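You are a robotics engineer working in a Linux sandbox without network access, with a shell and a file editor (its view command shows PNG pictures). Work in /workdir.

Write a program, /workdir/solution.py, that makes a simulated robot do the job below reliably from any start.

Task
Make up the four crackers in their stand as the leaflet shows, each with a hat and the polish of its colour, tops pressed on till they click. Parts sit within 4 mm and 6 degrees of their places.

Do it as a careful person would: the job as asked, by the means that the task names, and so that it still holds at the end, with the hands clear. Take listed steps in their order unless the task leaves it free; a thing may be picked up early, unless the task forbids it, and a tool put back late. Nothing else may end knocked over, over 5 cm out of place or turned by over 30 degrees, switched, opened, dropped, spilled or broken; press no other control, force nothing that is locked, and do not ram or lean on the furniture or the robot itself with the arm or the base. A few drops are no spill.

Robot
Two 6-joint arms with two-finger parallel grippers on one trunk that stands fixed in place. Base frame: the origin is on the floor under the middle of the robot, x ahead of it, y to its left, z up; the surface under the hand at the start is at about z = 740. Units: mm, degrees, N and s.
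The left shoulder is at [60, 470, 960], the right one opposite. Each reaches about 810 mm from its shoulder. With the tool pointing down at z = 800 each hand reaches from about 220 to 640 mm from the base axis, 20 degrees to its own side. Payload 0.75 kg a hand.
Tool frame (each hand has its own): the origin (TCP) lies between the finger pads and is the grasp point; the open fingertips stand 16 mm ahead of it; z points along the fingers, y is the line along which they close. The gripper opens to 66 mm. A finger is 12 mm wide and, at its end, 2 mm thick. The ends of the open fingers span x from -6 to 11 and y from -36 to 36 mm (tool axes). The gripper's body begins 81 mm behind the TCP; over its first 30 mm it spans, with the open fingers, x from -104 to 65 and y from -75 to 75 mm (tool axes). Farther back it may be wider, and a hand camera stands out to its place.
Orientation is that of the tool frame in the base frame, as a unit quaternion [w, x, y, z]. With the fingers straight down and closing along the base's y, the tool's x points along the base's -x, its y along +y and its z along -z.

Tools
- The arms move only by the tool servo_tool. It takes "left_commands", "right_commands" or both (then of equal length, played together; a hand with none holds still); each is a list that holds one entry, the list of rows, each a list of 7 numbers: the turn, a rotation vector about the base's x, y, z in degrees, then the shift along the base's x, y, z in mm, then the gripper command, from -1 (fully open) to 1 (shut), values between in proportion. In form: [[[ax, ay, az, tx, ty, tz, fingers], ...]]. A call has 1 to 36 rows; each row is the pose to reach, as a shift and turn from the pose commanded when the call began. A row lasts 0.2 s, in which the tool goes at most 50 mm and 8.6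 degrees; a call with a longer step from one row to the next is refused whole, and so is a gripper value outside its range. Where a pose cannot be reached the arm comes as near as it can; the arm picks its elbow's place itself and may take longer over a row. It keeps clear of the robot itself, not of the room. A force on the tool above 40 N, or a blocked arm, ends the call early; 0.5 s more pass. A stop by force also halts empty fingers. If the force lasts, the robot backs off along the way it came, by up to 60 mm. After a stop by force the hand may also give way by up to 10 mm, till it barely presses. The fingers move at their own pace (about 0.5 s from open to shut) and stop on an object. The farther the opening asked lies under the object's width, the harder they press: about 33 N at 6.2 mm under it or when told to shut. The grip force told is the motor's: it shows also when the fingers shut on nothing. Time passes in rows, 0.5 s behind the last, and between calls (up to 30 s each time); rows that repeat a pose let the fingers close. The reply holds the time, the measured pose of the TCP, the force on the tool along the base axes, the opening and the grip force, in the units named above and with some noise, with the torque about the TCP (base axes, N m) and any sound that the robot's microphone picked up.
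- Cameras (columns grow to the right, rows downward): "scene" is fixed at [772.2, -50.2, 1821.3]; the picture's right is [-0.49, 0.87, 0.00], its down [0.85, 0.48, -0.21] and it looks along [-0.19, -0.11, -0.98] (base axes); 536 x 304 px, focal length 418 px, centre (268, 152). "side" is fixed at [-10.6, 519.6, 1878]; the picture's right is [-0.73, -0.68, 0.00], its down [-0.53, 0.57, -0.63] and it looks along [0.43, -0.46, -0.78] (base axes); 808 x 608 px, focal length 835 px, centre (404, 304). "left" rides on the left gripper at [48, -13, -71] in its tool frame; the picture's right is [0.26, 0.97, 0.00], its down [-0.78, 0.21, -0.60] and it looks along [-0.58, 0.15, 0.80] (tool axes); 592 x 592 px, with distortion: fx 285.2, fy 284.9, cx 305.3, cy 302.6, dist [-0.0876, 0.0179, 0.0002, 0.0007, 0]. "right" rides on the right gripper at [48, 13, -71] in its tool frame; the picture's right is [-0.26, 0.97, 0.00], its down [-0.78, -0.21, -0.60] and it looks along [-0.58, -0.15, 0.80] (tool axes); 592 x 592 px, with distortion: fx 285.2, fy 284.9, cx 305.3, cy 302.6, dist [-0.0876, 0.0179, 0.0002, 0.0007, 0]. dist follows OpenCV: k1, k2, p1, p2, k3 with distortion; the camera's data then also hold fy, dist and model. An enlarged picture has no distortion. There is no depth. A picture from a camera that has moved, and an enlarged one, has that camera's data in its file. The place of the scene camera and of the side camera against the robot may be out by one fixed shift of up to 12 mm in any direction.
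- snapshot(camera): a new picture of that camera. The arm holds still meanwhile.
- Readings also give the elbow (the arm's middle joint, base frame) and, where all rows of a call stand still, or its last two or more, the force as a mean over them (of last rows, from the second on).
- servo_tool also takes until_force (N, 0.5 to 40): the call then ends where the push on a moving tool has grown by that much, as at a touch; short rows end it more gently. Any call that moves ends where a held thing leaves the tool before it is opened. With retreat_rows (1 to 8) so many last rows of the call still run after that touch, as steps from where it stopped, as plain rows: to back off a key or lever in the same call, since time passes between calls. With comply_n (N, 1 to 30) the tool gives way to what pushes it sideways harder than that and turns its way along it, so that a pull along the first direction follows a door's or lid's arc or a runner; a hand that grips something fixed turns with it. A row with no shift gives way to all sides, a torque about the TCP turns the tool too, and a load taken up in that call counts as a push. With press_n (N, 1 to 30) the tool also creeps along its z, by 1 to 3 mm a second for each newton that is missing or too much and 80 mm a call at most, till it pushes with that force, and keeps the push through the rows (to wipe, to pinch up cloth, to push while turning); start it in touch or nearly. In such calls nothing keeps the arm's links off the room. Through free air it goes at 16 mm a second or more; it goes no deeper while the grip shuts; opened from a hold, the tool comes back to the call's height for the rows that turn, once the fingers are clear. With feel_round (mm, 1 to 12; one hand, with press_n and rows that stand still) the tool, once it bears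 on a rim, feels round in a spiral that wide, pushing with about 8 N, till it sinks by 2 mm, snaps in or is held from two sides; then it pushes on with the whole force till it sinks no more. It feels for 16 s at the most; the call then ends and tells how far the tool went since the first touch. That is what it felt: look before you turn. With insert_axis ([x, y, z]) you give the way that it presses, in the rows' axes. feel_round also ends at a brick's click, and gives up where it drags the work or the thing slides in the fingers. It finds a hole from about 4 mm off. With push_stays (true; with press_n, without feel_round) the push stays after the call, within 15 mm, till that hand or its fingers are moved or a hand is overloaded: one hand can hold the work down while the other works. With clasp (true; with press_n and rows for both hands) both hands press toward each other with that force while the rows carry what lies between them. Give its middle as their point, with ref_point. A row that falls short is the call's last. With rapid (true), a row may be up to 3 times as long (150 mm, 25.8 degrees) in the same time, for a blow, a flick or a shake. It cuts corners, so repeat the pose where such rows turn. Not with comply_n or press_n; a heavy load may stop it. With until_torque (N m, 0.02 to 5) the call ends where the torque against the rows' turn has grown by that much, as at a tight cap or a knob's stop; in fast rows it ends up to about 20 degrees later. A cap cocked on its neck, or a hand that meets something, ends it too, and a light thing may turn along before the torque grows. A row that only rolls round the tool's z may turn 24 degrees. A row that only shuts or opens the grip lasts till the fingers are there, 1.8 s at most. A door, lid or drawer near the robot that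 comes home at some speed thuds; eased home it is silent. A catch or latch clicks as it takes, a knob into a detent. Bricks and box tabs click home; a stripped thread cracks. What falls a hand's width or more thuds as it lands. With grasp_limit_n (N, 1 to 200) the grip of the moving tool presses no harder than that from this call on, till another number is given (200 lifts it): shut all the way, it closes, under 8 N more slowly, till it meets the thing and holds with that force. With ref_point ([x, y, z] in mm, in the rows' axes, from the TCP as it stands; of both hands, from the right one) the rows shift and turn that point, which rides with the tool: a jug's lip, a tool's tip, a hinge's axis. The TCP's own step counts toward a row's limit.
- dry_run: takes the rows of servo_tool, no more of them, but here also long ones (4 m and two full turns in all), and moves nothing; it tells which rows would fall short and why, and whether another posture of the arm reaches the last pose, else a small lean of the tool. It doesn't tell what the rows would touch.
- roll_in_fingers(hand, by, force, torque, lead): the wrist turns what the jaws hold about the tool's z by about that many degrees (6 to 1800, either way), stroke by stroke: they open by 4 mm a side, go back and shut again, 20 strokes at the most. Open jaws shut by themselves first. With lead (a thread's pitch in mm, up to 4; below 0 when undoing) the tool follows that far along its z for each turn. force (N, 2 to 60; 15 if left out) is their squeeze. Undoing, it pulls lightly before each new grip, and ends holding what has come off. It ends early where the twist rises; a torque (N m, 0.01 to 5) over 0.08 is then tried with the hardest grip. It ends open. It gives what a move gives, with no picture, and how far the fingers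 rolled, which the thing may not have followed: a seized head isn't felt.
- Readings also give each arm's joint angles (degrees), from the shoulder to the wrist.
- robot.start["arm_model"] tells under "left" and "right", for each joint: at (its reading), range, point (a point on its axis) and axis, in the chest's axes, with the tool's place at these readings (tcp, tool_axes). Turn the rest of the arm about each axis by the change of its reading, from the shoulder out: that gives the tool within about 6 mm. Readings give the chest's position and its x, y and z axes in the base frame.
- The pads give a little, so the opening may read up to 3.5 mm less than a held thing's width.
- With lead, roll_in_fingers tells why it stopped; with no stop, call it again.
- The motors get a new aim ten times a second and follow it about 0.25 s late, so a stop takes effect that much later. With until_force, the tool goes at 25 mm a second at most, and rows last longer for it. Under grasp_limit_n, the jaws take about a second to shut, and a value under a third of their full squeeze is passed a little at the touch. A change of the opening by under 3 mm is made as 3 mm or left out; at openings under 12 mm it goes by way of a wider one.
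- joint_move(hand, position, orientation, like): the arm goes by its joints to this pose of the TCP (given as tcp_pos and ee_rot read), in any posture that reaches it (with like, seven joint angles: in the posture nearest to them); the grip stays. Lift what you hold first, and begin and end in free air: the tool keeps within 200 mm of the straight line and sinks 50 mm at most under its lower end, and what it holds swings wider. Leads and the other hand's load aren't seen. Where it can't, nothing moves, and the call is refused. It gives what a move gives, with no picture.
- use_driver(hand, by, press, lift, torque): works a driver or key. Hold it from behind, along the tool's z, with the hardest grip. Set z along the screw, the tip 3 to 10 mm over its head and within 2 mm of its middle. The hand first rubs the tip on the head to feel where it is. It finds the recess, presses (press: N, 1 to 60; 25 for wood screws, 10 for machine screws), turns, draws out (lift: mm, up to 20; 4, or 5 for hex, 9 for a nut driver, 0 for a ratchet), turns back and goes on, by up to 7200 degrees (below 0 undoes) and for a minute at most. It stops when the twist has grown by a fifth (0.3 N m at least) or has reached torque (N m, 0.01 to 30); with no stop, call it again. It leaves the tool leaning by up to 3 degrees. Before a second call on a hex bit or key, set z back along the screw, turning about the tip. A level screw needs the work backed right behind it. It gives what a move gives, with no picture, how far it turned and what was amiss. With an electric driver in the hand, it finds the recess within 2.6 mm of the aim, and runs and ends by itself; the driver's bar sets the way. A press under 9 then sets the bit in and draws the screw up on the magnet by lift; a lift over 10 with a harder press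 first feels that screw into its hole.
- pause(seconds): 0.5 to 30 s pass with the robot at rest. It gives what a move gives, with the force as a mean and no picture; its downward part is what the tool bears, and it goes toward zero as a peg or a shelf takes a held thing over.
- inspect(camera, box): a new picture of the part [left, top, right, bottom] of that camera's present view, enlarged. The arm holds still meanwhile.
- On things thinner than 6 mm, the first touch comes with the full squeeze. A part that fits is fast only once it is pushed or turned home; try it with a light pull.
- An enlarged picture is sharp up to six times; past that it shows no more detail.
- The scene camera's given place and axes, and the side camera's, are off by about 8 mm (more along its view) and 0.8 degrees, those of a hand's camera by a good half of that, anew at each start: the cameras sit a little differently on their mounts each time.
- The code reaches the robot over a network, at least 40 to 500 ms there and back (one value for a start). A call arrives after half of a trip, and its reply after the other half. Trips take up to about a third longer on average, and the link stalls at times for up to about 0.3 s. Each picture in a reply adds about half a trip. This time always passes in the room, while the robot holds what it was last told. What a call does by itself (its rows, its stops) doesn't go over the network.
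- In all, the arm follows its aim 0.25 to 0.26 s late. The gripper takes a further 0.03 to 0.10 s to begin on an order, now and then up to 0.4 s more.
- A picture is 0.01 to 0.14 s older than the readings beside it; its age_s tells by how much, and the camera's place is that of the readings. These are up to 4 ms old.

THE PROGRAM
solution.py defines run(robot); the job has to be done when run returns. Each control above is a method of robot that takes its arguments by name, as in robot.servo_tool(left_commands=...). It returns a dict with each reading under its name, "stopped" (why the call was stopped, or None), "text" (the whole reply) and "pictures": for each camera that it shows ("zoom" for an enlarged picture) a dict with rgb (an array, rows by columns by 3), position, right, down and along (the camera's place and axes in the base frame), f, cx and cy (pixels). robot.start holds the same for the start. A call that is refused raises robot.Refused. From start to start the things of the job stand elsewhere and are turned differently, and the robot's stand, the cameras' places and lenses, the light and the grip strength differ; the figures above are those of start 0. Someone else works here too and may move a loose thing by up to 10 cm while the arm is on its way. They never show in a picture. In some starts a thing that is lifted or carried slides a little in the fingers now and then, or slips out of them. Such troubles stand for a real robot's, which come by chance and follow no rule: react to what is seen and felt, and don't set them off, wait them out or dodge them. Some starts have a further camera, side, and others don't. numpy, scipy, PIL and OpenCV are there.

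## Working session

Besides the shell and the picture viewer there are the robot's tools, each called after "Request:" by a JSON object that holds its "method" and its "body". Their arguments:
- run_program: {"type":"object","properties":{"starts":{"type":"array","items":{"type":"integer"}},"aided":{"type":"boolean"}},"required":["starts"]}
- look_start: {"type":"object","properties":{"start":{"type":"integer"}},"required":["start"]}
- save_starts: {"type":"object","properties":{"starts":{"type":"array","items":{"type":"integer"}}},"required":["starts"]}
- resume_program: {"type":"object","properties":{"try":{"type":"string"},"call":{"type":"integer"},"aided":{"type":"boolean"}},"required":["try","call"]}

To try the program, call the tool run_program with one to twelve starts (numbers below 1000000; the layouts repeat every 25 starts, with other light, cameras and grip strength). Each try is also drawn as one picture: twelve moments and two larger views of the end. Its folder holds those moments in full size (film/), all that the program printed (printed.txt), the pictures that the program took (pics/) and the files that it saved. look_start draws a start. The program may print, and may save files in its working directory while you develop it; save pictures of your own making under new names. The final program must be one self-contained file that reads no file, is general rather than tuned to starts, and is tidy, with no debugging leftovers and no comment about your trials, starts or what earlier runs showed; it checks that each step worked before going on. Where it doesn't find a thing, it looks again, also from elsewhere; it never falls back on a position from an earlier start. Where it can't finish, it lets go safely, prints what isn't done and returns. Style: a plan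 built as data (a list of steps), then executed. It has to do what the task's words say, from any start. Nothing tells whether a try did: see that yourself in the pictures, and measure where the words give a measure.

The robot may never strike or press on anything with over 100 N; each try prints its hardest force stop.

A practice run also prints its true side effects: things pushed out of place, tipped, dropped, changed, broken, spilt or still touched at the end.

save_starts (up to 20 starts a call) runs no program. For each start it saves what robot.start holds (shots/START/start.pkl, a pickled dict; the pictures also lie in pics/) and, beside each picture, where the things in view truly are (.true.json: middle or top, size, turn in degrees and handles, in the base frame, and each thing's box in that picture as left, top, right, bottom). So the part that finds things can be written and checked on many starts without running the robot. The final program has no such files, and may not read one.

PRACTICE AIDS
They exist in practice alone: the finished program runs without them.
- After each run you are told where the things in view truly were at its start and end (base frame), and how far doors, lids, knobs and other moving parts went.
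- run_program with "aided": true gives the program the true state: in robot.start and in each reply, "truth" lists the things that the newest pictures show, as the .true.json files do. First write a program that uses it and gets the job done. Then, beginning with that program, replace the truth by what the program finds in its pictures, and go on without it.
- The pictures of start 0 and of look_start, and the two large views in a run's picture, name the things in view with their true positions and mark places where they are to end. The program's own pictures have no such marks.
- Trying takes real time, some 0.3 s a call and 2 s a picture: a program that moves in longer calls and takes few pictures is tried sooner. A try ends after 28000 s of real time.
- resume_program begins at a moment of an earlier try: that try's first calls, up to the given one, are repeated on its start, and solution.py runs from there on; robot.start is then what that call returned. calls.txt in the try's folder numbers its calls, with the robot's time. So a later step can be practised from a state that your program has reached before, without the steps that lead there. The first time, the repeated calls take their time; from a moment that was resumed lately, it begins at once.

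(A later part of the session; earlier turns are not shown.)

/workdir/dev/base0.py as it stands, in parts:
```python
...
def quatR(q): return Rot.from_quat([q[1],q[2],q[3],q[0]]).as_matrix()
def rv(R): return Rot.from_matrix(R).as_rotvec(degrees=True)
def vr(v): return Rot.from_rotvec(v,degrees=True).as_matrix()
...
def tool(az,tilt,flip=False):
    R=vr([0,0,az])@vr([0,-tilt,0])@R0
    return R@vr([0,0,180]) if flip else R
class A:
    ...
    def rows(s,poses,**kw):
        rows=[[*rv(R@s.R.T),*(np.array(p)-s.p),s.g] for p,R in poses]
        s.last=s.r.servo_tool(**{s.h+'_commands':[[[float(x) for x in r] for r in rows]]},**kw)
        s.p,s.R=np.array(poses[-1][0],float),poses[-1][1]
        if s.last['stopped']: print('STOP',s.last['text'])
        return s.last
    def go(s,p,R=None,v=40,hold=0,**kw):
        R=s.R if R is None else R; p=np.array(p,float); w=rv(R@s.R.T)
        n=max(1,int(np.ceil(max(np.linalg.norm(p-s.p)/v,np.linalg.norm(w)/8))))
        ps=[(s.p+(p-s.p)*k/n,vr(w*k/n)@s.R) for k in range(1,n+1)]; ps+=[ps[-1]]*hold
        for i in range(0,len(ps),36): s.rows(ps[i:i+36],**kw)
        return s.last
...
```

Request:
{"method": "run_program", "body": {"starts": [0,2]}}

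```text
start 0: the program ran to its end; ended at 110 s after 80 calls; force stops 0; side effects: none; picture: runs/005_start0/film.png
truly, at the start (base frame, mm): cracker stand middle [653.0, -80.0, 757.0], turned 91.0 degrees; red cracker base middle [499.0, -271.0, 791.0], turned 93.0 degrees; rolled paper hat middle [541.0, -13.0, 764.0], turned -7.0 degrees; red nail polish middle [535.0, 175.0, 773.0], turned -16.0 degrees; green cracker base middle [639.0, 174.0, 791.0], turned -54.0 degrees; rolled paper hat middle [479.0, -17.0, 764.0], turned 17.0 degrees; green nail polish middle [612.0, -420.0, 773.0], turned 81.0 degrees; gold cracker base middle [708.0, -387.0, 791.0], turned 33.0 degrees; rolled paper hat middle [402.0, -360.0, 764.0], turned -85.0 degrees; gold nail polish middle [621.0, -377.0, 773.0], turned 167.0 degrees; blue cracker base middle [367.0, -11.0, 791.0], turned 173.0 degrees; rolled paper hat middle [483.0, -484.0, 764.0], turned -157.0 degrees; blue nail polish middle [635.0, -312.0, 773.0], turned -41.0 degrees; red cracker top middle [570.0, 271.0, 764.0], turned -19.0 degrees; green cracker top middle [407.0, -180.0, 764.0], turned -121.0 degrees; gold cracker top middle [416.0, 157.0, 764.0], turned 124.0 degrees
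truly, at the end (base frame, mm): cracker stand middle [653.0, -80.0, 757.0], turned 91.0 degrees; red cracker base middle [499.0, -271.0, 791.0], turned 93.0 degrees; rolled paper hat middle [541.0, -13.0, 764.0], turned -7.0 degrees; red nail polish middle [535.0, 175.0, 773.0], turned -16.0 degrees; green cracker base middle [639.0, 174.0, 791.0], turned -54.0 degrees; rolled paper hat middle [479.0, -17.0, 764.0], turned 17.0 degrees; green nail polish middle [612.0, -420.0, 773.0], turned 81.0 degrees; gold cracker base middle [708.0, -387.0, 791.0], turned 33.0 degrees; rolled paper hat middle [402.0, -360.0, 764.0], turned -85.0 degrees; gold nail polish middle [621.0, -377.0, 773.0], turned 167.0 degrees; blue cracker base middle [367.0, -11.0, 791.0], turned 173.0 degrees; rolled paper hat middle [483.0, -484.0, 764.0], turned -157.0 degrees; blue nail polish middle [635.0, -312.0, 773.0], turned -41.0 degrees; red cracker top middle [570.0, 271.0, 764.0], turned -19.0 degrees; green cracker top middle [407.0, -180.0, 764.0], turned -121.0 degrees; gold cracker top middle [416.0, 157.0, 764.0], turned 124.0 degrees
0.7  0.1]
lat 7 [2.2 7.8 5.6] [-0.2  1.3  0.2] [-0.7 -0.2  0. ]
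lat 6 [2.4 6.9 5.8] [-0.2  1.2  0.4] [-0.3 -0.5 -0.5]
lat 5 [2.6 6.3 6.1] [-0.2  1.3  0.2] [-0.2  0.7 -0.5]
lat 4 [2.6 5.4 6.4] [-0.2  1.2  0.4] [-2.2  0.4 -1. ]
lat 2 [2.9 2.4 6.6] [-0.2  1.2  0.4] [ 0.   0.2 -0.9]
lat 0 [2.9 1.3 6.9] [-0.2  1.2  0.4] [ 0.2 -0.4 -0.3]
lat -2 [ 2.8 -0.9  6.8] [-0.2  1.1  0.2] [ 1.1  1.5 -0.7]
lat -4 [ 3.  -2.1  7. ] [-0.2  1.1  0.2] [ 1.   0.8 -0.3]
lat -2 [ 3.  -2.8  7.1] [-0.2  1.2  0.1] [ 0.1 -0.5  0.7]
lat 0 [ 3.  -1.3  7.2] [-0.2  1.2  0.1] [ 3.  -0.4  0.5]
up 1 [-0.1  0.6 -0.1] [-0.2  1.2  0.1] [ 1.8 -1.1 -1.2]
up 2 [-0.2  0.7  0. ] [-0.2  1.2  0.1] [ 0.   0.4 -1.4]
up 3 [-0.3  0.6 -0.1] [-0.2  1.3  0.1] [-0.4  0.3 -1.5]
up 4 [-0.5  0.7 -0.2] [-0.2  1.4  0.1] [ 0.3 -0.3 -1.1]
up 6 [-1.5  0.8 -0.9] [-0.4  1.7  0.1] [-0.8 -0.2 -2.3]
up 8 [-2.1  0.8 -1.1] [-0.6  2.   0.1] [-0.7 -1.  -1.7]
up 10 [-1.9  0.7 -0.1] [-0.6  2.   0.1] [-1.8  0.1 -2.1]
up 9 [-1.9  0.9  0.4] [-0.6  2.   0.1] [ 1.7 -0.1 -1.4]
up 8 [-1.8  1.   0.8] [-0.5  1.9  0.2] [ 2.5 -0.3 -1.6]
up 7 [-1.5  0.8  1.2] [-0.5  1.9  0.2] [ 2.4 -0.9 -1.2]
up 6 [-1.2  0.8  1.6] [-0.5  1.8  0.2] [ 1.9  0.1 -0.8]
up 5 [-1.2  1.1  2.1] [-0.4  1.6  0.2] [ 2.   0.  -0.6]
up 4 [-1.   1.   2.5] [-0.3  1.5  0.2] [ 2.1  0.2 -0.1]
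up 2 [0.3 1.  3.6] [-0.2  1.1  0.1] [ 3.2 -0.9  0.9]
up 0 [0.3 1.1 3.3] [-0.1  1.   0.3] [3.2 0.1 0.2]
up -2 [0.3 1.2 3.3] [-0.   0.9  0.3] [ 1.  -0.8  0.8]
up -4 [0.8 1.2 3.9] [0.1 0.7 0.2] [ 0.5 -0.3  0.3]
up -2 [0.6 1.3 3.9] [0.1 0.7 0.1] [ 1.3 -0.8  0.3]
up 0 [0.6 1.3 3.8] [0.1 0.7 0.1] [ 1.   0.3 -1.1]
dither [0, 0, 0] [ -2.3   0.3 -11.1] [0.4 0.6 0.1]
dither [1, 0, 0] [ -2.4  -0.5 -11.1] [ 0.6 -0.5  0. ]
dither [2, 0, 0] [-0.4  0.9 -8. ] [0.3 0.5 1. ]
dither [2, 1, 0] [-0.8 -0.2 -8.2] [-3.4 -0.8 -0.6]
dither [2, 2, 0] [ 0.4  2.3 -6.3] [ 1.1 -0.4  0.3]
dither [1, 1, 0] [ -1.5   0.6 -10.2] [-1.   0.1 -1.6]
dither [0, 0, 0] [ -2.8   0.2 -11.8] [-1.5  0.  -0.9]
dither [0, 0, -1] [ -2.4  -1.6 -11.5] [ 0.2 -0.1 -0.8]
dither [0, 0, -2] [ -2.7   0.3 -12.2] [ 1.  -0.3 -1.1]
 t 99.1 cmd [ 600. -150.  970.] err [ -1.8  -1.3 -29.5] [-0.8  2.   0.3] F [-0.3, 0.2, -2.8] q [30.7, 29.9, 0.0, 82.9, -0.3, 19.4, 0.8]
down [ -0.6   0.1 -17.7] [ 3.1  0.4 -0.4]
down [-0.1  0.4 -8.5] [2.6 0.9 1. ]
down [0.4 0.6 0.9] [ 0.6 -0.3  2.2]
down [0.4 0.6 3.3] [ 0.7 -0.4  2.6]
down [1.  0.3 2.1] [1.1 0.3 1.8]
down [0.5 0.1 2.3] [1.1 0.7 1. ]
down [0.2 0.3 1.7] [ 1.1 -0.7  1.8]
down [0.3 0.3 3.2] [ 0.8 -0.9  1.5]

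start 2: the program ran to its end; ended at 86 s after 80 calls; force stops 0; side effects: none; picture: runs/005_start2/film.png
truly, at the start (base frame, mm): cracker stand middle [587.0, -76.0, 757.0], turned -103.0 degrees; red cracker base middle [572.0, -306.0, 791.0], turned -75.0 degrees; rolled paper hat middle [587.0, 334.0, 764.0], turned -70.0 degrees; red nail polish middle [615.0, 263.0, 773.0], turned -39.0 degrees; green cracker base middle [696.0, 263.0, 791.0], turned -14.0 degrees; rolled paper hat middle [388.0, -90.0, 764.0], turned 126.0 degrees; green nail polish middle [292.0, -48.0, 773.0], turned -127.0 degrees; gold cracker base middle [314.0, -142.0, 791.0], turned -78.0 degrees; rolled paper hat middle [358.0, -27.0, 764.0], turned -89.0 degrees; gold nail polish middle [449.0, 47.0, 773.0], turned -37.0 degrees; blue cracker base middle [392.0, 162.0, 791.0], turned 169.0 degrees; rolled paper hat middle [510.0, -426.0, 764.0], turned -56.0 degrees; blue nail polish middle [464.0, -291.0, 773.0], turned 85.0 degrees; red cracker top middle [553.0, 157.0, 764.0], turned 180.0 degrees; green cracker top middle [681.0, -377.0, 764.0], turned -138.0 degrees; gold cracker top middle [472.0, 340.0, 764.0], turned -26.0 degrees
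truly, at the end (base frame, mm): cracker stand middle [587.0, -76.0, 757.0], turned -103.0 degrees; red cracker base middle [572.0, -306.0, 791.0], turned -75.0 degrees; rolled paper hat middle [587.0, 334.0, 764.0], turned -70.0 degrees; red nail polish middle [615.0, 263.0, 773.0], turned -39.0 degrees; green cracker base middle [696.0, 263.0, 791.0], turned -14.0 degrees; rolled paper hat middle [388.0, -90.0, 764.0], turned 126.0 degrees; green nail polish middle [292.0, -48.0, 773.0], turned -127.0 degrees; gold cracker base middle [314.0, -142.0, 791.0], turned -78.0 degrees; rolled paper hat middle [358.0, -27.0, 764.0], turned -89.0 degrees; gold nail polish middle [449.0, 47.0, 773.0], turned -37.0 degrees; blue cracker base middle [392.0, 162.0, 791.0], turned 169.0 degrees; rolled paper hat middle [510.0, -426.0, 764.0], turned -56.0 degrees; blue nail polish middle [464.0, -291.0, 773.0], turned 85.0 degrees; red cracker top middle [553.0, 157.0, 764.0], turned 180.0 degrees; green cracker top middle [681.0, -377.0, 764.0], turned -138.0 degrees; gold cracker top middle [472.0, 340.0, 764.0], turned -26.0 degrees
0.6] [-0.2  0.  -1.1]
lat 7 [2.4 9.1 5.2] [-0.3  1.4  0.8] [ 1.8  0.5 -1. ]
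lat 6 [2.4 8.4 5.3] [-0.3  1.4  0.9] [ 1.3  1.1 -0.8]
lat 5 [2.3 6.8 5.2] [-0.4  1.4  0.7] [-0.1  0.3  0. ]
lat 4 [2.3 6.2 5.4] [-0.4  1.4  0.7] [ 0.8  0.8 -1. ]
lat 2 [2.4 4.6 5.7] [-0.4  1.4  0.7] [ 2.2  1.2 -2. ]
lat 0 [2.6 1.9 5.9] [-0.2  1.3  0.8] [ 1.5  0.3 -0.8]
lat -2 [ 2.7 -0.2  6.2] [-0.3  1.3  0.9] [ 0.9  0.4 -1.1]
lat -4 [ 2.7 -2.5  6.1] [-0.2  1.3  0.8] [ 0.4  0.5 -0.3]
lat -2 [ 2.6 -3.   6.1] [-0.2  1.3  0.5] [ 1.9  0.1 -0.9]
lat 0 [ 2.7 -1.2  6.3] [-0.2  1.3  0.5] [-2.3  0.5 -1.4]
up 1 [-0.2  0.7 -0.1] [-0.3  1.5  0.5] [-1.9 -0.7 -2.2]
up 2 [0.  0.7 0.3] [-0.3  1.5  0.5] [-1.1 -0.7 -0.1]
up 3 [0.1 0.8 0.5] [-0.3  1.5  0.5] [ 1.4  0.  -2.2]
up 4 [-0.3  0.9  0.2] [-0.4  1.6  0.6] [-0.1  0.4 -1.6]
up 6 [-0.9  0.8 -0.1] [-0.6  1.9  0.7] [-2.4 -0.4 -1.6]
up 8 [-1.1  1.   0.3] [-0.6  2.   0.7] [-0.3  0.1 -2.5]
up 10 [-1.5  1.1  0.3] [-0.7  2.1  0.7] [-0.5 -1.1 -2.1]
up 9 [-0.8  0.9  1.3] [-0.7  2.   0.5] [ 1.5 -0.4 -0.9]
up 8 [-0.9  1.1  1.6] [-0.7  2.1  0.7] [ 1.5  0.8 -1.8]
up 7 [-0.7  1.1  2. ] [-0.6  2.   0.7] [2.3 0.3 0. ]
up 6 [-0.3  1.   2.7] [-0.5  1.8  0.6] [ 3.3 -0.9  0.1]
up 5 [-0.4  1.1  2.8] [-0.5  1.8  0.6] [ 3.4 -1.9 -0.5]
up 4 [0.2 1.3 3.5] [-0.4  1.6  0.6] [ 3.6 -0.5  0.4]
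up 2 [0.4 1.3 3.8] [-0.4  1.4  0.6] [ 3.3 -0.1  0.3]
up 0 [1.1 1.3 4.6] [-0.2  1.1  0.5] [ 2.7 -1.1  0.4]
up -2 [1.2 1.4 4.4] [-0.1  1.   0.5] [ 1.7  0.4 -0.2]
up -4 [1.4 1.7 4.5] [0.1 0.8 0.7] [3.1 0.9 0.8]
up -2 [1.4 1.8 4.3] [0.1 0.8 0.6] [ 0.6 -0.3  0.1]
up 0 [0.8 1.6 3.8] [-0.1  1.   0.6] [ 0.2 -0.3 -0.7]
dither [0, 0, 0] [-3.6 -0.2 -9.4] [ 1.   0.3 -0.9]
dither [1, 0, 0] [-2.2  0.1 -6.6] [ 0.7  0.9 -0.1]
dither [2, 0, 0] [ 0.1  0.5 -2.9] [ 0.6 -0.3  0.5]
dither [2, 1, 0] [-0.5  0.7 -4.3] [1.6 0.8 1.1]
dither [2, 2, 0] [-0.2  1.6 -3.5] [-1.5 -1.1 -0.9]
dither [1, 1, 0] [-2.7  1.2 -7.8] [ 0.3  0.1 -0.4]
dither [0, 0, 0] [-3.2  1.3 -8.5] [ 1.1 -0.7 -0.4]
dither [0, 0, -1] [-2.7  1.3 -7.8] [2.5 0.2 0.9]
dither [0, 0, -2] [-2.8 -0.4 -8.5] [-0.3  0.4  0. ]
 t 77.2 cmd [ 600. -150.  970.] err [ -3.6  -2.  -24.9] [-0.9  2.4  0.9] F [-0.3, 0.6, -3.5] q [30.5, 29.2, 0.0, 82.8, 1.8, 20.5, -1.6]
down [ -2.3  -0.5 -12.5] [ 4.8 -0.9  0.1]
down [-2.  -0.7 -4.4] [2.5 0.2 0.4]
down [-1.5 -0.8  4.9] [ 0.2 -0.5  1. ]
down [-1.6 -1.3  6.8] [-0.   0.4  0.9]
down [-2.3 -1.   5.7] [0.8 0.2 1.2]
down [-2.  -1.1  6.6] [1.3 0.1 1.3]
down [-1.8 -0.6  6. ] [1.9 1.  1.4]
down [-2.3 -0.4  5.3] [ 1.1 -0.4  1.7]
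```

```bash
cd /workdir; head -45 runs/005_start0/printed.txt; head -8 runs/005_start2/printed.txt; ls -la --time-style=full-iso runs/005_start0 runs/005_start2 | head -30
```

```text
/workdir/runs/005_start0 2 True
0.08773970603942871
 t 0.0 cmd [ 431.  -333.3 1000.4] err [0. 0. 0.] [0. 0. 0.] F [-0.1, 0.2, 0.5] q [20.2, 8.1, 0.0, 91.2, 0.1, 81.2, 20.0]
 t 2.0 cmd [ 480. -300. 1000.] err [ 0.5 -0.2 -8.3] [-0.3  1.6  0. ] F [4.6, 2.2, 1.4] q [20.4, 7.7, 0.0, 95.4, 4.1, 58.9, -11.1]
 t 4.2 cmd [ 600. -150.  930.] err [-4.5 -1.5 -3.1] [0.2 0.8 0.1] F [-3.4, -2.5, 0.6] q [30.8, 30.2, 0.0, 85.9, -0.6, 14.6, 1.4]
pause t 6.2 cmd [ 600. -150.  930.] err [-3.8 -0.5 -2.4] [0.1 0.7 0.1] F [-3.3, -2.2, 1.0] q [30.9, 30.3, 0.0, 85.8, -1.1, 14.5, 1.9]
pause t 8.2 cmd [ 600. -150.  930.] err [-3.5 -0.2 -2.1] [0.1 0.6 0.2] F [-2.6, -2.3, 0.5] q [30.9, 30.3, 0.0, 85.7, -1.2, 14.4, 1.9]
pause t 10.1 cmd [ 600. -150.  930.] err [-3.2  0.  -2.1] [0.1 0.6 0.2] F [-2.5, -0.9, 0.4] q [30.9, 30.4, 0.0, 85.6, -1.2, 14.4, 1.9]
rad 1 [ 0.8  0.1 -0.1] [0.3 0.5 0.1] [-4.8  0.5 -0.1]
rad 2 [ 1.8  0.3 -1.5] [0.2 0.5 0.2] [-4.   0.6  0.2]
rad 3 [ 3.7  0.6 -0.7] [0.4 0.4 0.3] [-4.8  0.8  0.2]
rad 4 [ 3.6 -0.5 -1.7] [0.3 0.3 0.2] [-5.   1.  -0.5]
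rad 6 [ 5.  -0.5 -1.8] [0.3 0.3 0.2] [-5.3 -1.   0.5]
rad 8 [ 7.9 -0.4 -1.4] [0.3 0.3 0.2] [-4.7  0.6  0.3]
rad 10 [ 9.2 -0.5 -0.9] [0.3 0.3 0.2] [-4.5  0.  -0.2]
rad 9 [ 9.4 -0.6 -0.8] [0.3 0.3 0.2] [-2.9 -0.3 -0.4]
rad 8 [ 9.2 -0.6 -1.2] [0.3 0.3 0.2] [2.1 0.2 0.1]
rad 7 [ 9.2 -0.9 -1.9] [0.2 0.4 0.2] [1.9 0.5 0.5]
rad 6 [ 8.5 -0.9 -2.7] [0.2 0.4 0.2] [ 2.1 -0.2  0.3]
rad 5 [ 7.5 -1.1 -4.8] [0.  0.8 0.2] [2.2 0.8 0.8]
rad 4 [ 6.1 -0.9 -6.4] [0.  0.9 0.2] [2.8 0.1 0. ]
rad 2 [  3.7  -1.1 -10.4] [-0.2  1.1  0.2] [3.4 0.7 1.1]
rad 0 [  2.4  -1.4 -12.8] [-0.3  1.4  0.2] [ 4.  -0.6  0.1]
rad -2 [  0.   -1.4 -16.4] [-0.5  1.7  0.3] [ 4.7  0.9 -0.6]
rad -4 [ -2.1  -1.4 -19.6] [-0.7  2.   0.2] [ 5.6 -0.2 -1.1]
rad -2 [ -2.5  -1.5 -19.7] [-0.7  2.   0.2] [ 1.3  0.5 -2.1]
rad 0 [ -1.7  -1.6 -18.3] [-0.6  1.8  0.2] [-1.5 -0.6 -1.7]
lat 1 [ 0.4 -0.2  1.3] [-0.4  1.7  0.1] [-1.  -0.9 -2. ]
lat 2 [0.7 0.5 1.8] [-0.4  1.7  0.1] [-0.7 -0.6 -1.3]
lat 3 [1.1 2.8 2.4] [-0.4  1.6  0.2] [-1.5 -0.4 -0.8]
lat 4 [1.5 3.3 3.3] [-0.4  1.5  0.2] [-1.5  0.  -1.2]
lat 6 [1.6 5.4 3.8] [-0.3  1.4  0.1] [ 0.3 -0.4 -1.1]
lat 8 [1.7 7.1 4.1] [-0.4  1.3  0.2] [-0.5  0.9 -0.6]
lat 10 [2.  8.9 4.5] [-0.2  1.4  0.1] [-1.6  0.2 -1.1]
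lat 9 [2.2 9.1 4.9] [-0.2  1.4  0.1] [-1.7 -0.2 -0.5]
lat 8 [1.9 8.6 5.4] [-0.3  1.4  0.3] [-0.4 -0.7  0.1]
lat 7 [2.2 7.8 5.6] [-0.2  1.3  0.2] [-0.7 -0.2  0. ]
lat 6 [2.4 6.9 5.8] [-0.2  1.2  0.4] [-0.3 -0.5 -0.5]
lat 5 [2.6 6.3 6.1] [-0.2  1.3  0.2] [-0.2  0.7 -0.5]
lat 4 [2.6 5.4 6.4] [-0.2  1.2  0.4] [-2.2  0.4 -1. ]
lat 2 [2.9 2.4 6.6] [-0.2  1.2  0.4] [ 0.   0.2 -0.9]
lat 0 [2.9 1.3 6.9] [-0.2  1.2  0.4] [ 0.2 -0.4 -0.3]
lat -2 [ 2.8 -0.9  6.8] [-0.2  1.1  0.2] [ 1.1  1.5 -0.7]
lat -4 [ 3.  -2.1  7. ] [-0.2  1.1  0.2] [ 1.   0.8 -0.3]
lat -2 [ 3.  -2.8  7.1] [-0.2  1.2  0.1] [ 0.1 -0.5  0.7]
/workdir/runs/005_start2 2 True
0.09296512603759766
 t 0.0 cmd [ 341.4  -93.9 1039.3] err [0. 0. 0.] [0. 0. 0.] F [0.1, 0.5, 0.3] q [53.2, 23.3, 0.0, 61.5, 0.0, 95.9, 53.3]
 t 2.1 cmd [ 480. -300. 1000.] err [-1.3  3.1 -7.1] [0.  2.  0.4] F [3.9, 1.6, 1.0] q [20.7, 7.7, 0.0, 95.1, 4.7, 59.4, -11.3]
 t 4.0 cmd [ 600. -150.  930.] err [-6.1 -5.9  0.3] [0.  1.1 0.6] F [-2.9, -1.6, -0.4] q [30.2, 29.3, 0.0, 86.6, 2.3, 15.1, -2.0]
pause t 5.6 cmd [ 600. -150.  930.] err [-4.3 -4.9  0.5] [0.1 0.9 0.6] F [-3.2, -2.7, 0.3] q [30.3, 29.6, 0.0, 86.3, 2.0, 14.8, -1.9]
pause t 7.2 cmd [ 600. -150.  930.] err [-4.  -4.6  0.8] [0.1 0.8 0.7] F [-2.8, -2.1, 1.3] q [30.3, 29.6, 0.0, 86.2, 2.0, 14.8, -1.9]
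pause t 8.9 cmd [ 600. -150.  930.] err [-3.8 -4.6  0.8] [0.2 0.6 0.6] F [-2.7, -1.8, 1.2] q [30.3, 29.6, 0.0, 86.2, 2.0, 14.8, -1.9]
runs/005_start0:
total 1408
drwxr-xr-x 4 agent agent    4096 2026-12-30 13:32:04.014588500 +0000 .
drwxr-xr-x 6 agent agent    4096 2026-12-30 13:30:45.770585641 +0000 ..
-rw-r--r-- 1 agent agent    1660 1970-01-01 00:00:00.000000000 +0000 calls.txt
drwxr-xr-x 2 agent agent    4096 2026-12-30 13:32:04.002588500 +0000 film
-rw-r--r-- 1 agent agent 1407292 1970-01-01 00:00:00.000000000 +0000 film.png
drwxr-xr-x 2 agent agent    4096 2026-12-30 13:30:46.116274791 +0000 pics
-rw-r--r-- 1 agent agent    4866 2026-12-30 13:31:57.650588268 +0000 printed.txt
-rw-r--r-- 1 agent agent    2812 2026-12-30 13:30:45.779448491 +0000 solution.py

runs/005_start2:
total 1288
drwxr-xr-x 4 agent agent    4096 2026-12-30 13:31:50.658588012 +0000 .
drwxr-xr-x 6 agent agent    4096 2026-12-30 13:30:45.770585641 +0000 ..
-rw-r--r-- 1 agent agent    1650 1970-01-01 00:00:00.000000000 +0000 calls.txt
drwxr-xr-x 2 agent agent    4096 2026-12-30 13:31:50.649013704 +0000 film
-rw-r--r-- 1 agent agent 1284190 1970-01-01 00:00:00.000000000 +0000 film.png
drwxr-xr-x 2 agent agent    4096 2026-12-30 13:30:45.564040984 +0000 pics
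-rw-r--r-- 1 agent agent    4848 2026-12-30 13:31:44.890587801 +0000 printed.txt
-rw-r--r-- 1 agent agent    2812 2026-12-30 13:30:45.161118308 +0000 solution.py
```

View /workdir/runs/005_start0/film.png

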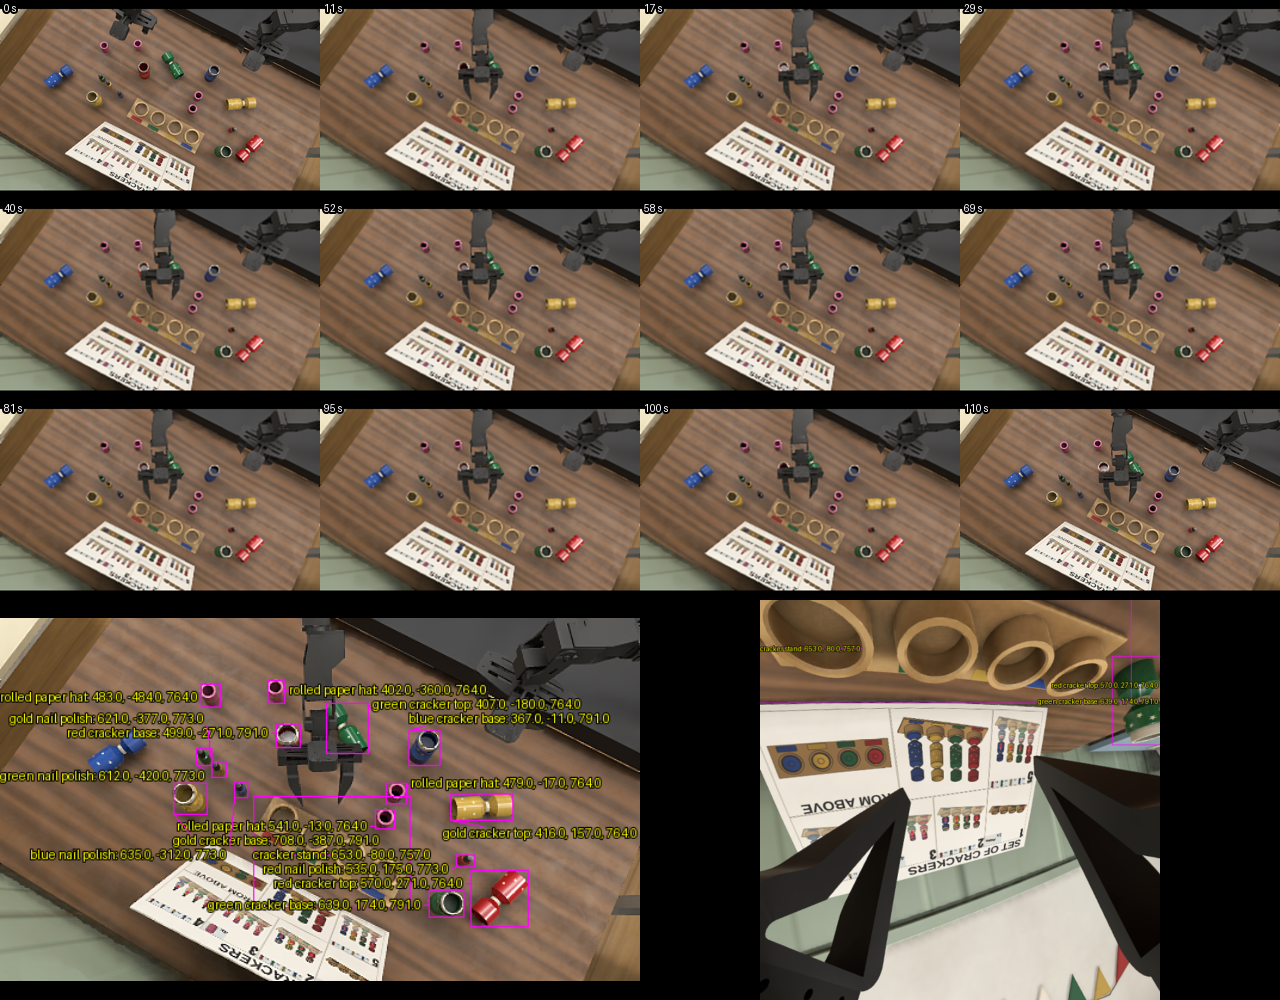

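```bash
cd /workdir; cat >> dev/base0.py <<'E'
SIDE={'left':1,'right':-1}
UP,FORE,HAND=np.hypot(300,60),300.,200.
BEND=np.degrees(np.arctan2(60,300))
def Rx(a): return vr([a,0,0])
def Ry(a): return vr([0,a,0])
def Rz(a): return vr([0,0,a])
FL=np.array([[0,0,1.],[0,1,0],[-1,0,0]])   # tool axes in the last link's frame (x along the hand)
def shoulder(h): return np.array([60.,470*SIDE[h],960])
def chain(h,q):
    S=shoulder(h); R1=Rz(q[0]); E=S+R1@Ry(q[1]+BEND)@[0,0,UP]
    R3=R1@Ry(q[1]+q[2]-90); W=E+R3[:,0]*FORE
    R4=R3@Rx(q[3]); R5=R4@Ry(q[4]); R6=R5@Rx(q[5])
    P=W+R6[:,0]*HAND
    return P,R6@FL,np.array([S,S,E,W,W,W]),np.array([[0,0,1.],R1[:,1],R1[:,1],R3[:,0],R4[:,1],R5[:,0]])
def fk(h,q): return chain(h,q)[:2]
def jac(h,q):
    P,R,pts,ax=chain(h,q); return np.vstack([np.cross(ax,P-pts).T,ax.T])
def readq(r,h):
    q=np.array(r[h+'_joint angles'])[[0,1,3,4,5,6]]; s=-SIDE[h]; return q*[s,1,1,s,1,s]
def ik(h,p,R,near=None):
    W=np.array(p)-R[:,2]*HAND-shoulder(h); q0=np.degrees(np.arctan2(W[1],W[0])); r=np.hypot(W[0],W[1]); d=np.hypot(r,W[2])
    c=(UP**2+d*d-FORE**2)/(2*UP*d)
    if abs(c)>1: return None
    q1=90-np.degrees(np.arctan2(W[2],r)+np.arccos(c))-BEND
    q2=np.degrees(np.arccos((d*d-UP**2-FORE**2)/(2*UP*FORE)))+BEND
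    M=(Rz(q0)@Ry(q1+q2-90)).T@R@FL.T
    q4=np.degrees(np.arccos(np.clip(M[0,0],-1,1))); q3=np.degrees(np.arctan2(M[1,0],-M[2,0])); q5=np.degrees(np.arctan2(M[0,1],M[0,2]))
    a=np.array([q0,q1,q2,q3,q4,q5]); b=np.array([q0,q1,q2,(q3+360)%360-180,-q4,(q5+360)%360-180])
    if near is None: return a
    return a if np.abs(a-near).sum()<=np.abs(b-near).sum() else b
E
cat > /tmp/t.py <<'E'
import sys; sys.path.insert(0,'/workdir/dev')
from base0 import *
np.set_printoptions(precision=2)
for s in range(6):
    d=pickle.load(open(f'/workdir/shots/{s}/start.pkl','rb'))
    for h in SIDE:
        q=readq(d,h); p,R=fk(h,q); print(h,q,p-d[h+'_tcp_pos'],rv(R@quatR(d[h+'_ee_rot']).T),ik(h,d[h+'_tcp_pos'],quatR(d[h+'_ee_rot']))-q)
E
python3 /tmp/t.py
cat dev/base0.py > solution.py; cat >> solution.py <<'E'
def run(robot):
    log=[]
    def rec(a,qc,tag):
        r={k:v for k,v in a.last.items() if k not in('pictures','truth')}; log.append((a.h,tag,np.array(qc),r))
    for h,p0,R in (('right',[620,-250,960.],tool(20,45)),('left',[420,330,950.],tool(-30,10))):
        a=A(robot,h); a.go(p0,R); q0=ik(h,p0,R); rec(a,q0,'start')
        for j,amp in enumerate([1.2,3,2.5,4,3,4]):
            for k in [.33,.66,1,.75,.5,.25,0,-.33,-.66,-1,-.75,-.5,-.25,0,.33,0]:
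                q=q0.copy(); q[j]+=k*amp; a.rows([fk(h,q)]); rec(a,q,j)
        a.go(np.array(p0)+[-100,-SIDE[h]*-100,80])
    pickle.dump(log,open('log.pkl','wb'))
E
```

```text
left [-54.   27.6  55.4  -0.   97.9 -53.9] [ 0.22  0.18 -0.45] [0.15 0.07 0.01] [-0.02 -0.14  0.14 -0.03 -0.17 -0.01]
right [20.2  8.1 91.2  0.1 81.2 20. ] [ 0.51  0.36 -0.32] [0.04 0.05 0.07] [ 0.   -0.14  0.13 -0.05 -0.02  0.08]
left [-60.9  20.   64.6  -0.   96.2 -60.8] [ 0.22 -0.05 -0.36] [ 0.01 -0.07  0.01] [ 0.01 -0.01 -0.06 -0.07  0.09  0.02]
right [11.9  8.  85.3 -0.1 87.4 11.8] [ 0.64  0.37 -0.12] [-0.01 -0.02  0.11] [-0.04 -0.12  0.14  0.02  0.    0.06]
left [-51.4  14.8  70.7  -0.   95.1 -51.4] [ 0.48 -0.32 -0.33] [0.01 0.03 0.11] [-0.03 -0.13  0.13  0.02 -0.02  0.08]
right [53.2 23.3 61.5  0.  95.9 53.3] [ 0.2   0.32 -0.29] [ 0.01 -0.04  0.01] [-0.01 -0.06  0.03  0.02  0.06  0.  ]
left [-56.8  39.8  49.6  -0.1  91.3 -56.6] [ 0.32 -0.32  0.14] [-0.04  0.01 -0.09] [-0.02 -0.1   0.21  0.03 -0.08 -0.11]
right [ 27.   -5.9 102.1   0.   84.3  26.9] [0.28 0.4  0.19] [ 0.12  0.1  -0.02] [ 0.05 -0.1   0.15 -0.15 -0.08  0.05]
left [-59.6   8.   77.5  -0.1  95.2 -59.5] [ 0.4  -0.58 -0.42] [-0.02 -0.02  0.01] [-0.   -0.12  0.08 -0.01  0.07  0.  ]
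right [41.8 13.  88.1  0.1 79.7 41.7] [ 0.04  0.66 -0.82] [0.11 0.09 0.08] [ 0.   -0.11  0.   -0.15  0.12  0.11]
left [-58.2  48.   35.   -0.   98.  -58.1] [ 0.01 -0.1  -0.96] [0.05 0.07 0.01] [-0.01 -0.11  0.02  0.03  0.01  0.01]
right [ 15.1  -2.  107.9  -0.1  74.7  15. ] [ 0.61 -0.12 -0.67] [-0.02  0.1   0.01] [ 0.05 -0.2   0.1  -0.01  0.    0.06]
```

Request:
{"method": "run_program", "body": {"starts": [0,3]}}

```text
start 0: the program ran to its end; ended at 233 s after 196 calls; force stops 0; side effects: none; picture: runs/006_start0/film.png
truly, at the start (base frame, mm): cracker stand middle [653.0, -80.0, 757.0], turned 91.0 degrees; red cracker base middle [499.0, -271.0, 791.0], turned 93.0 degrees; rolled paper hat middle [541.0, -13.0, 764.0], turned -7.0 degrees; red nail polish middle [535.0, 175.0, 773.0], turned -16.0 degrees; green cracker base middle [639.0, 174.0, 791.0], turned -54.0 degrees; rolled paper hat middle [479.0, -17.0, 764.0], turned 17.0 degrees; green nail polish middle [612.0, -420.0, 773.0], turned 81.0 degrees; gold cracker base middle [708.0, -387.0, 791.0], turned 33.0 degrees; rolled paper hat middle [402.0, -360.0, 764.0], turned -85.0 degrees; gold nail polish middle [621.0, -377.0, 773.0], turned 167.0 degrees; blue cracker base middle [367.0, -11.0, 791.0], turned 173.0 degrees; rolled paper hat middle [483.0, -484.0, 764.0], turned -157.0 degrees; blue nail polish middle [635.0, -312.0, 773.0], turned -41.0 degrees; red cracker top middle [570.0, 271.0, 764.0], turned -19.0 degrees; green cracker top middle [407.0, -180.0, 764.0], turned -121.0 degrees; gold cracker top middle [416.0, 157.0, 764.0], turned 124.0 degrees
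truly, at the end (base frame, mm): cracker stand middle [653.0, -80.0, 757.0], turned 91.0 degrees; red cracker base middle [499.0, -271.0, 791.0], turned 93.0 degrees; rolled paper hat middle [541.0, -13.0, 764.0], turned -7.0 degrees; red nail polish middle [535.0, 175.0, 773.0], turned -16.0 degrees; green cracker base middle [639.0, 174.0, 791.0], turned -54.0 degrees; rolled paper hat middle [479.0, -17.0, 764.0], turned 17.0 degrees; green nail polish middle [612.0, -420.0, 773.0], turned 81.0 degrees; gold cracker base middle [708.0, -387.0, 791.0], turned 33.0 degrees; rolled paper hat middle [402.0, -360.0, 764.0], turned -85.0 degrees; gold nail polish middle [621.0, -377.0, 773.0], turned 167.0 degrees; blue cracker base middle [367.0, -11.0, 791.0], turned 173.0 degrees; rolled paper hat middle [483.0, -484.0, 764.0], turned -157.0 degrees; blue nail polish middle [635.0, -312.0, 773.0], turned -41.0 degrees; red cracker top middle [570.0, 271.0, 764.0], turned -19.0 degrees; green cracker top middle [407.0, -180.0, 764.0], turned -121.0 degrees; gold cracker top middle [416.0, 157.0, 764.0], turned 124.0 degrees

start 3: the program ran to its end; ended at 183 s after 196 calls; force stops 0; side effects: none; picture: runs/006_start3/film.png
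truly, at the start (base frame, mm): cracker stand middle [609.0, -86.0, 757.0], turned -109.0 degrees; red cracker base middle [445.0, -194.0, 791.0], turned -13.0 degrees; rolled paper hat middle [677.0, 139.0, 764.0], turned 165.0 degrees; red nail polish middle [352.0, -27.0, 773.0], turned -67.0 degrees; green cracker base middle [453.0, 324.0, 791.0], turned 125.0 degrees; rolled paper hat middle [427.0, 99.0, 764.0], turned 1.0 degrees; green nail polish middle [616.0, -286.0, 773.0], turned 1.0 degrees; gold cracker base middle [334.0, -247.0, 791.0], turned 149.0 degrees; rolled paper hat middle [272.0, -357.0, 764.0], turned -39.0 degrees; gold nail polish middle [448.0, -118.0, 773.0], turned -77.0 degrees; blue cracker base middle [258.0, -15.0, 791.0], turned -27.0 degrees; rolled paper hat middle [676.0, -315.0, 764.0], turned 75.0 degrees; blue nail polish middle [515.0, -296.0, 773.0], turned -76.0 degrees; red cracker top middle [589.0, 232.0, 764.0], turned -177.0 degrees; green cracker top middle [403.0, -497.0, 764.0], turned 159.0 degrees; gold cracker top middle [407.0, 7.0, 764.0], turned -91.0 degrees
truly, at the end (base frame, mm): cracker stand middle [609.0, -86.0, 757.0], turned -109.0 degrees; red cracker base middle [445.0, -194.0, 791.0], turned -13.0 degrees; rolled paper hat middle [677.0, 139.0, 764.0], turned 165.0 degrees; red nail polish middle [352.0, -27.0, 773.0], turned -67.0 degrees; green cracker base middle [453.0, 324.0, 791.0], turned 125.0 degrees; rolled paper hat middle [427.0, 99.0, 764.0], turned 1.0 degrees; green nail polish middle [616.0, -286.0, 773.0], turned 1.0 degrees; gold cracker base middle [334.0, -247.0, 791.0], turned 149.0 degrees; rolled paper hat middle [272.0, -357.0, 764.0], turned -39.0 degrees;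 gold nail polish middle [448.0, -118.0, 773.0], turned -77.0 degrees; blue cracker base middle [258.0, -15.0, 791.0], turned -27.0 degrees; rolled paper hat middle [676.0, -315.0, 764.0], turned 75.0 degrees; blue nail polish middle [515.0, -296.0, 773.0], turned -76.0 degrees; red cracker top middle [589.0, 232.0, 764.0], turned -177.0 degrees; green cracker top middle [403.0, -497.0, 764.0], turned 159.0 degrees; gold cracker top middle [407.0, 7.0, 764.0], turned -91.0 degrees
```

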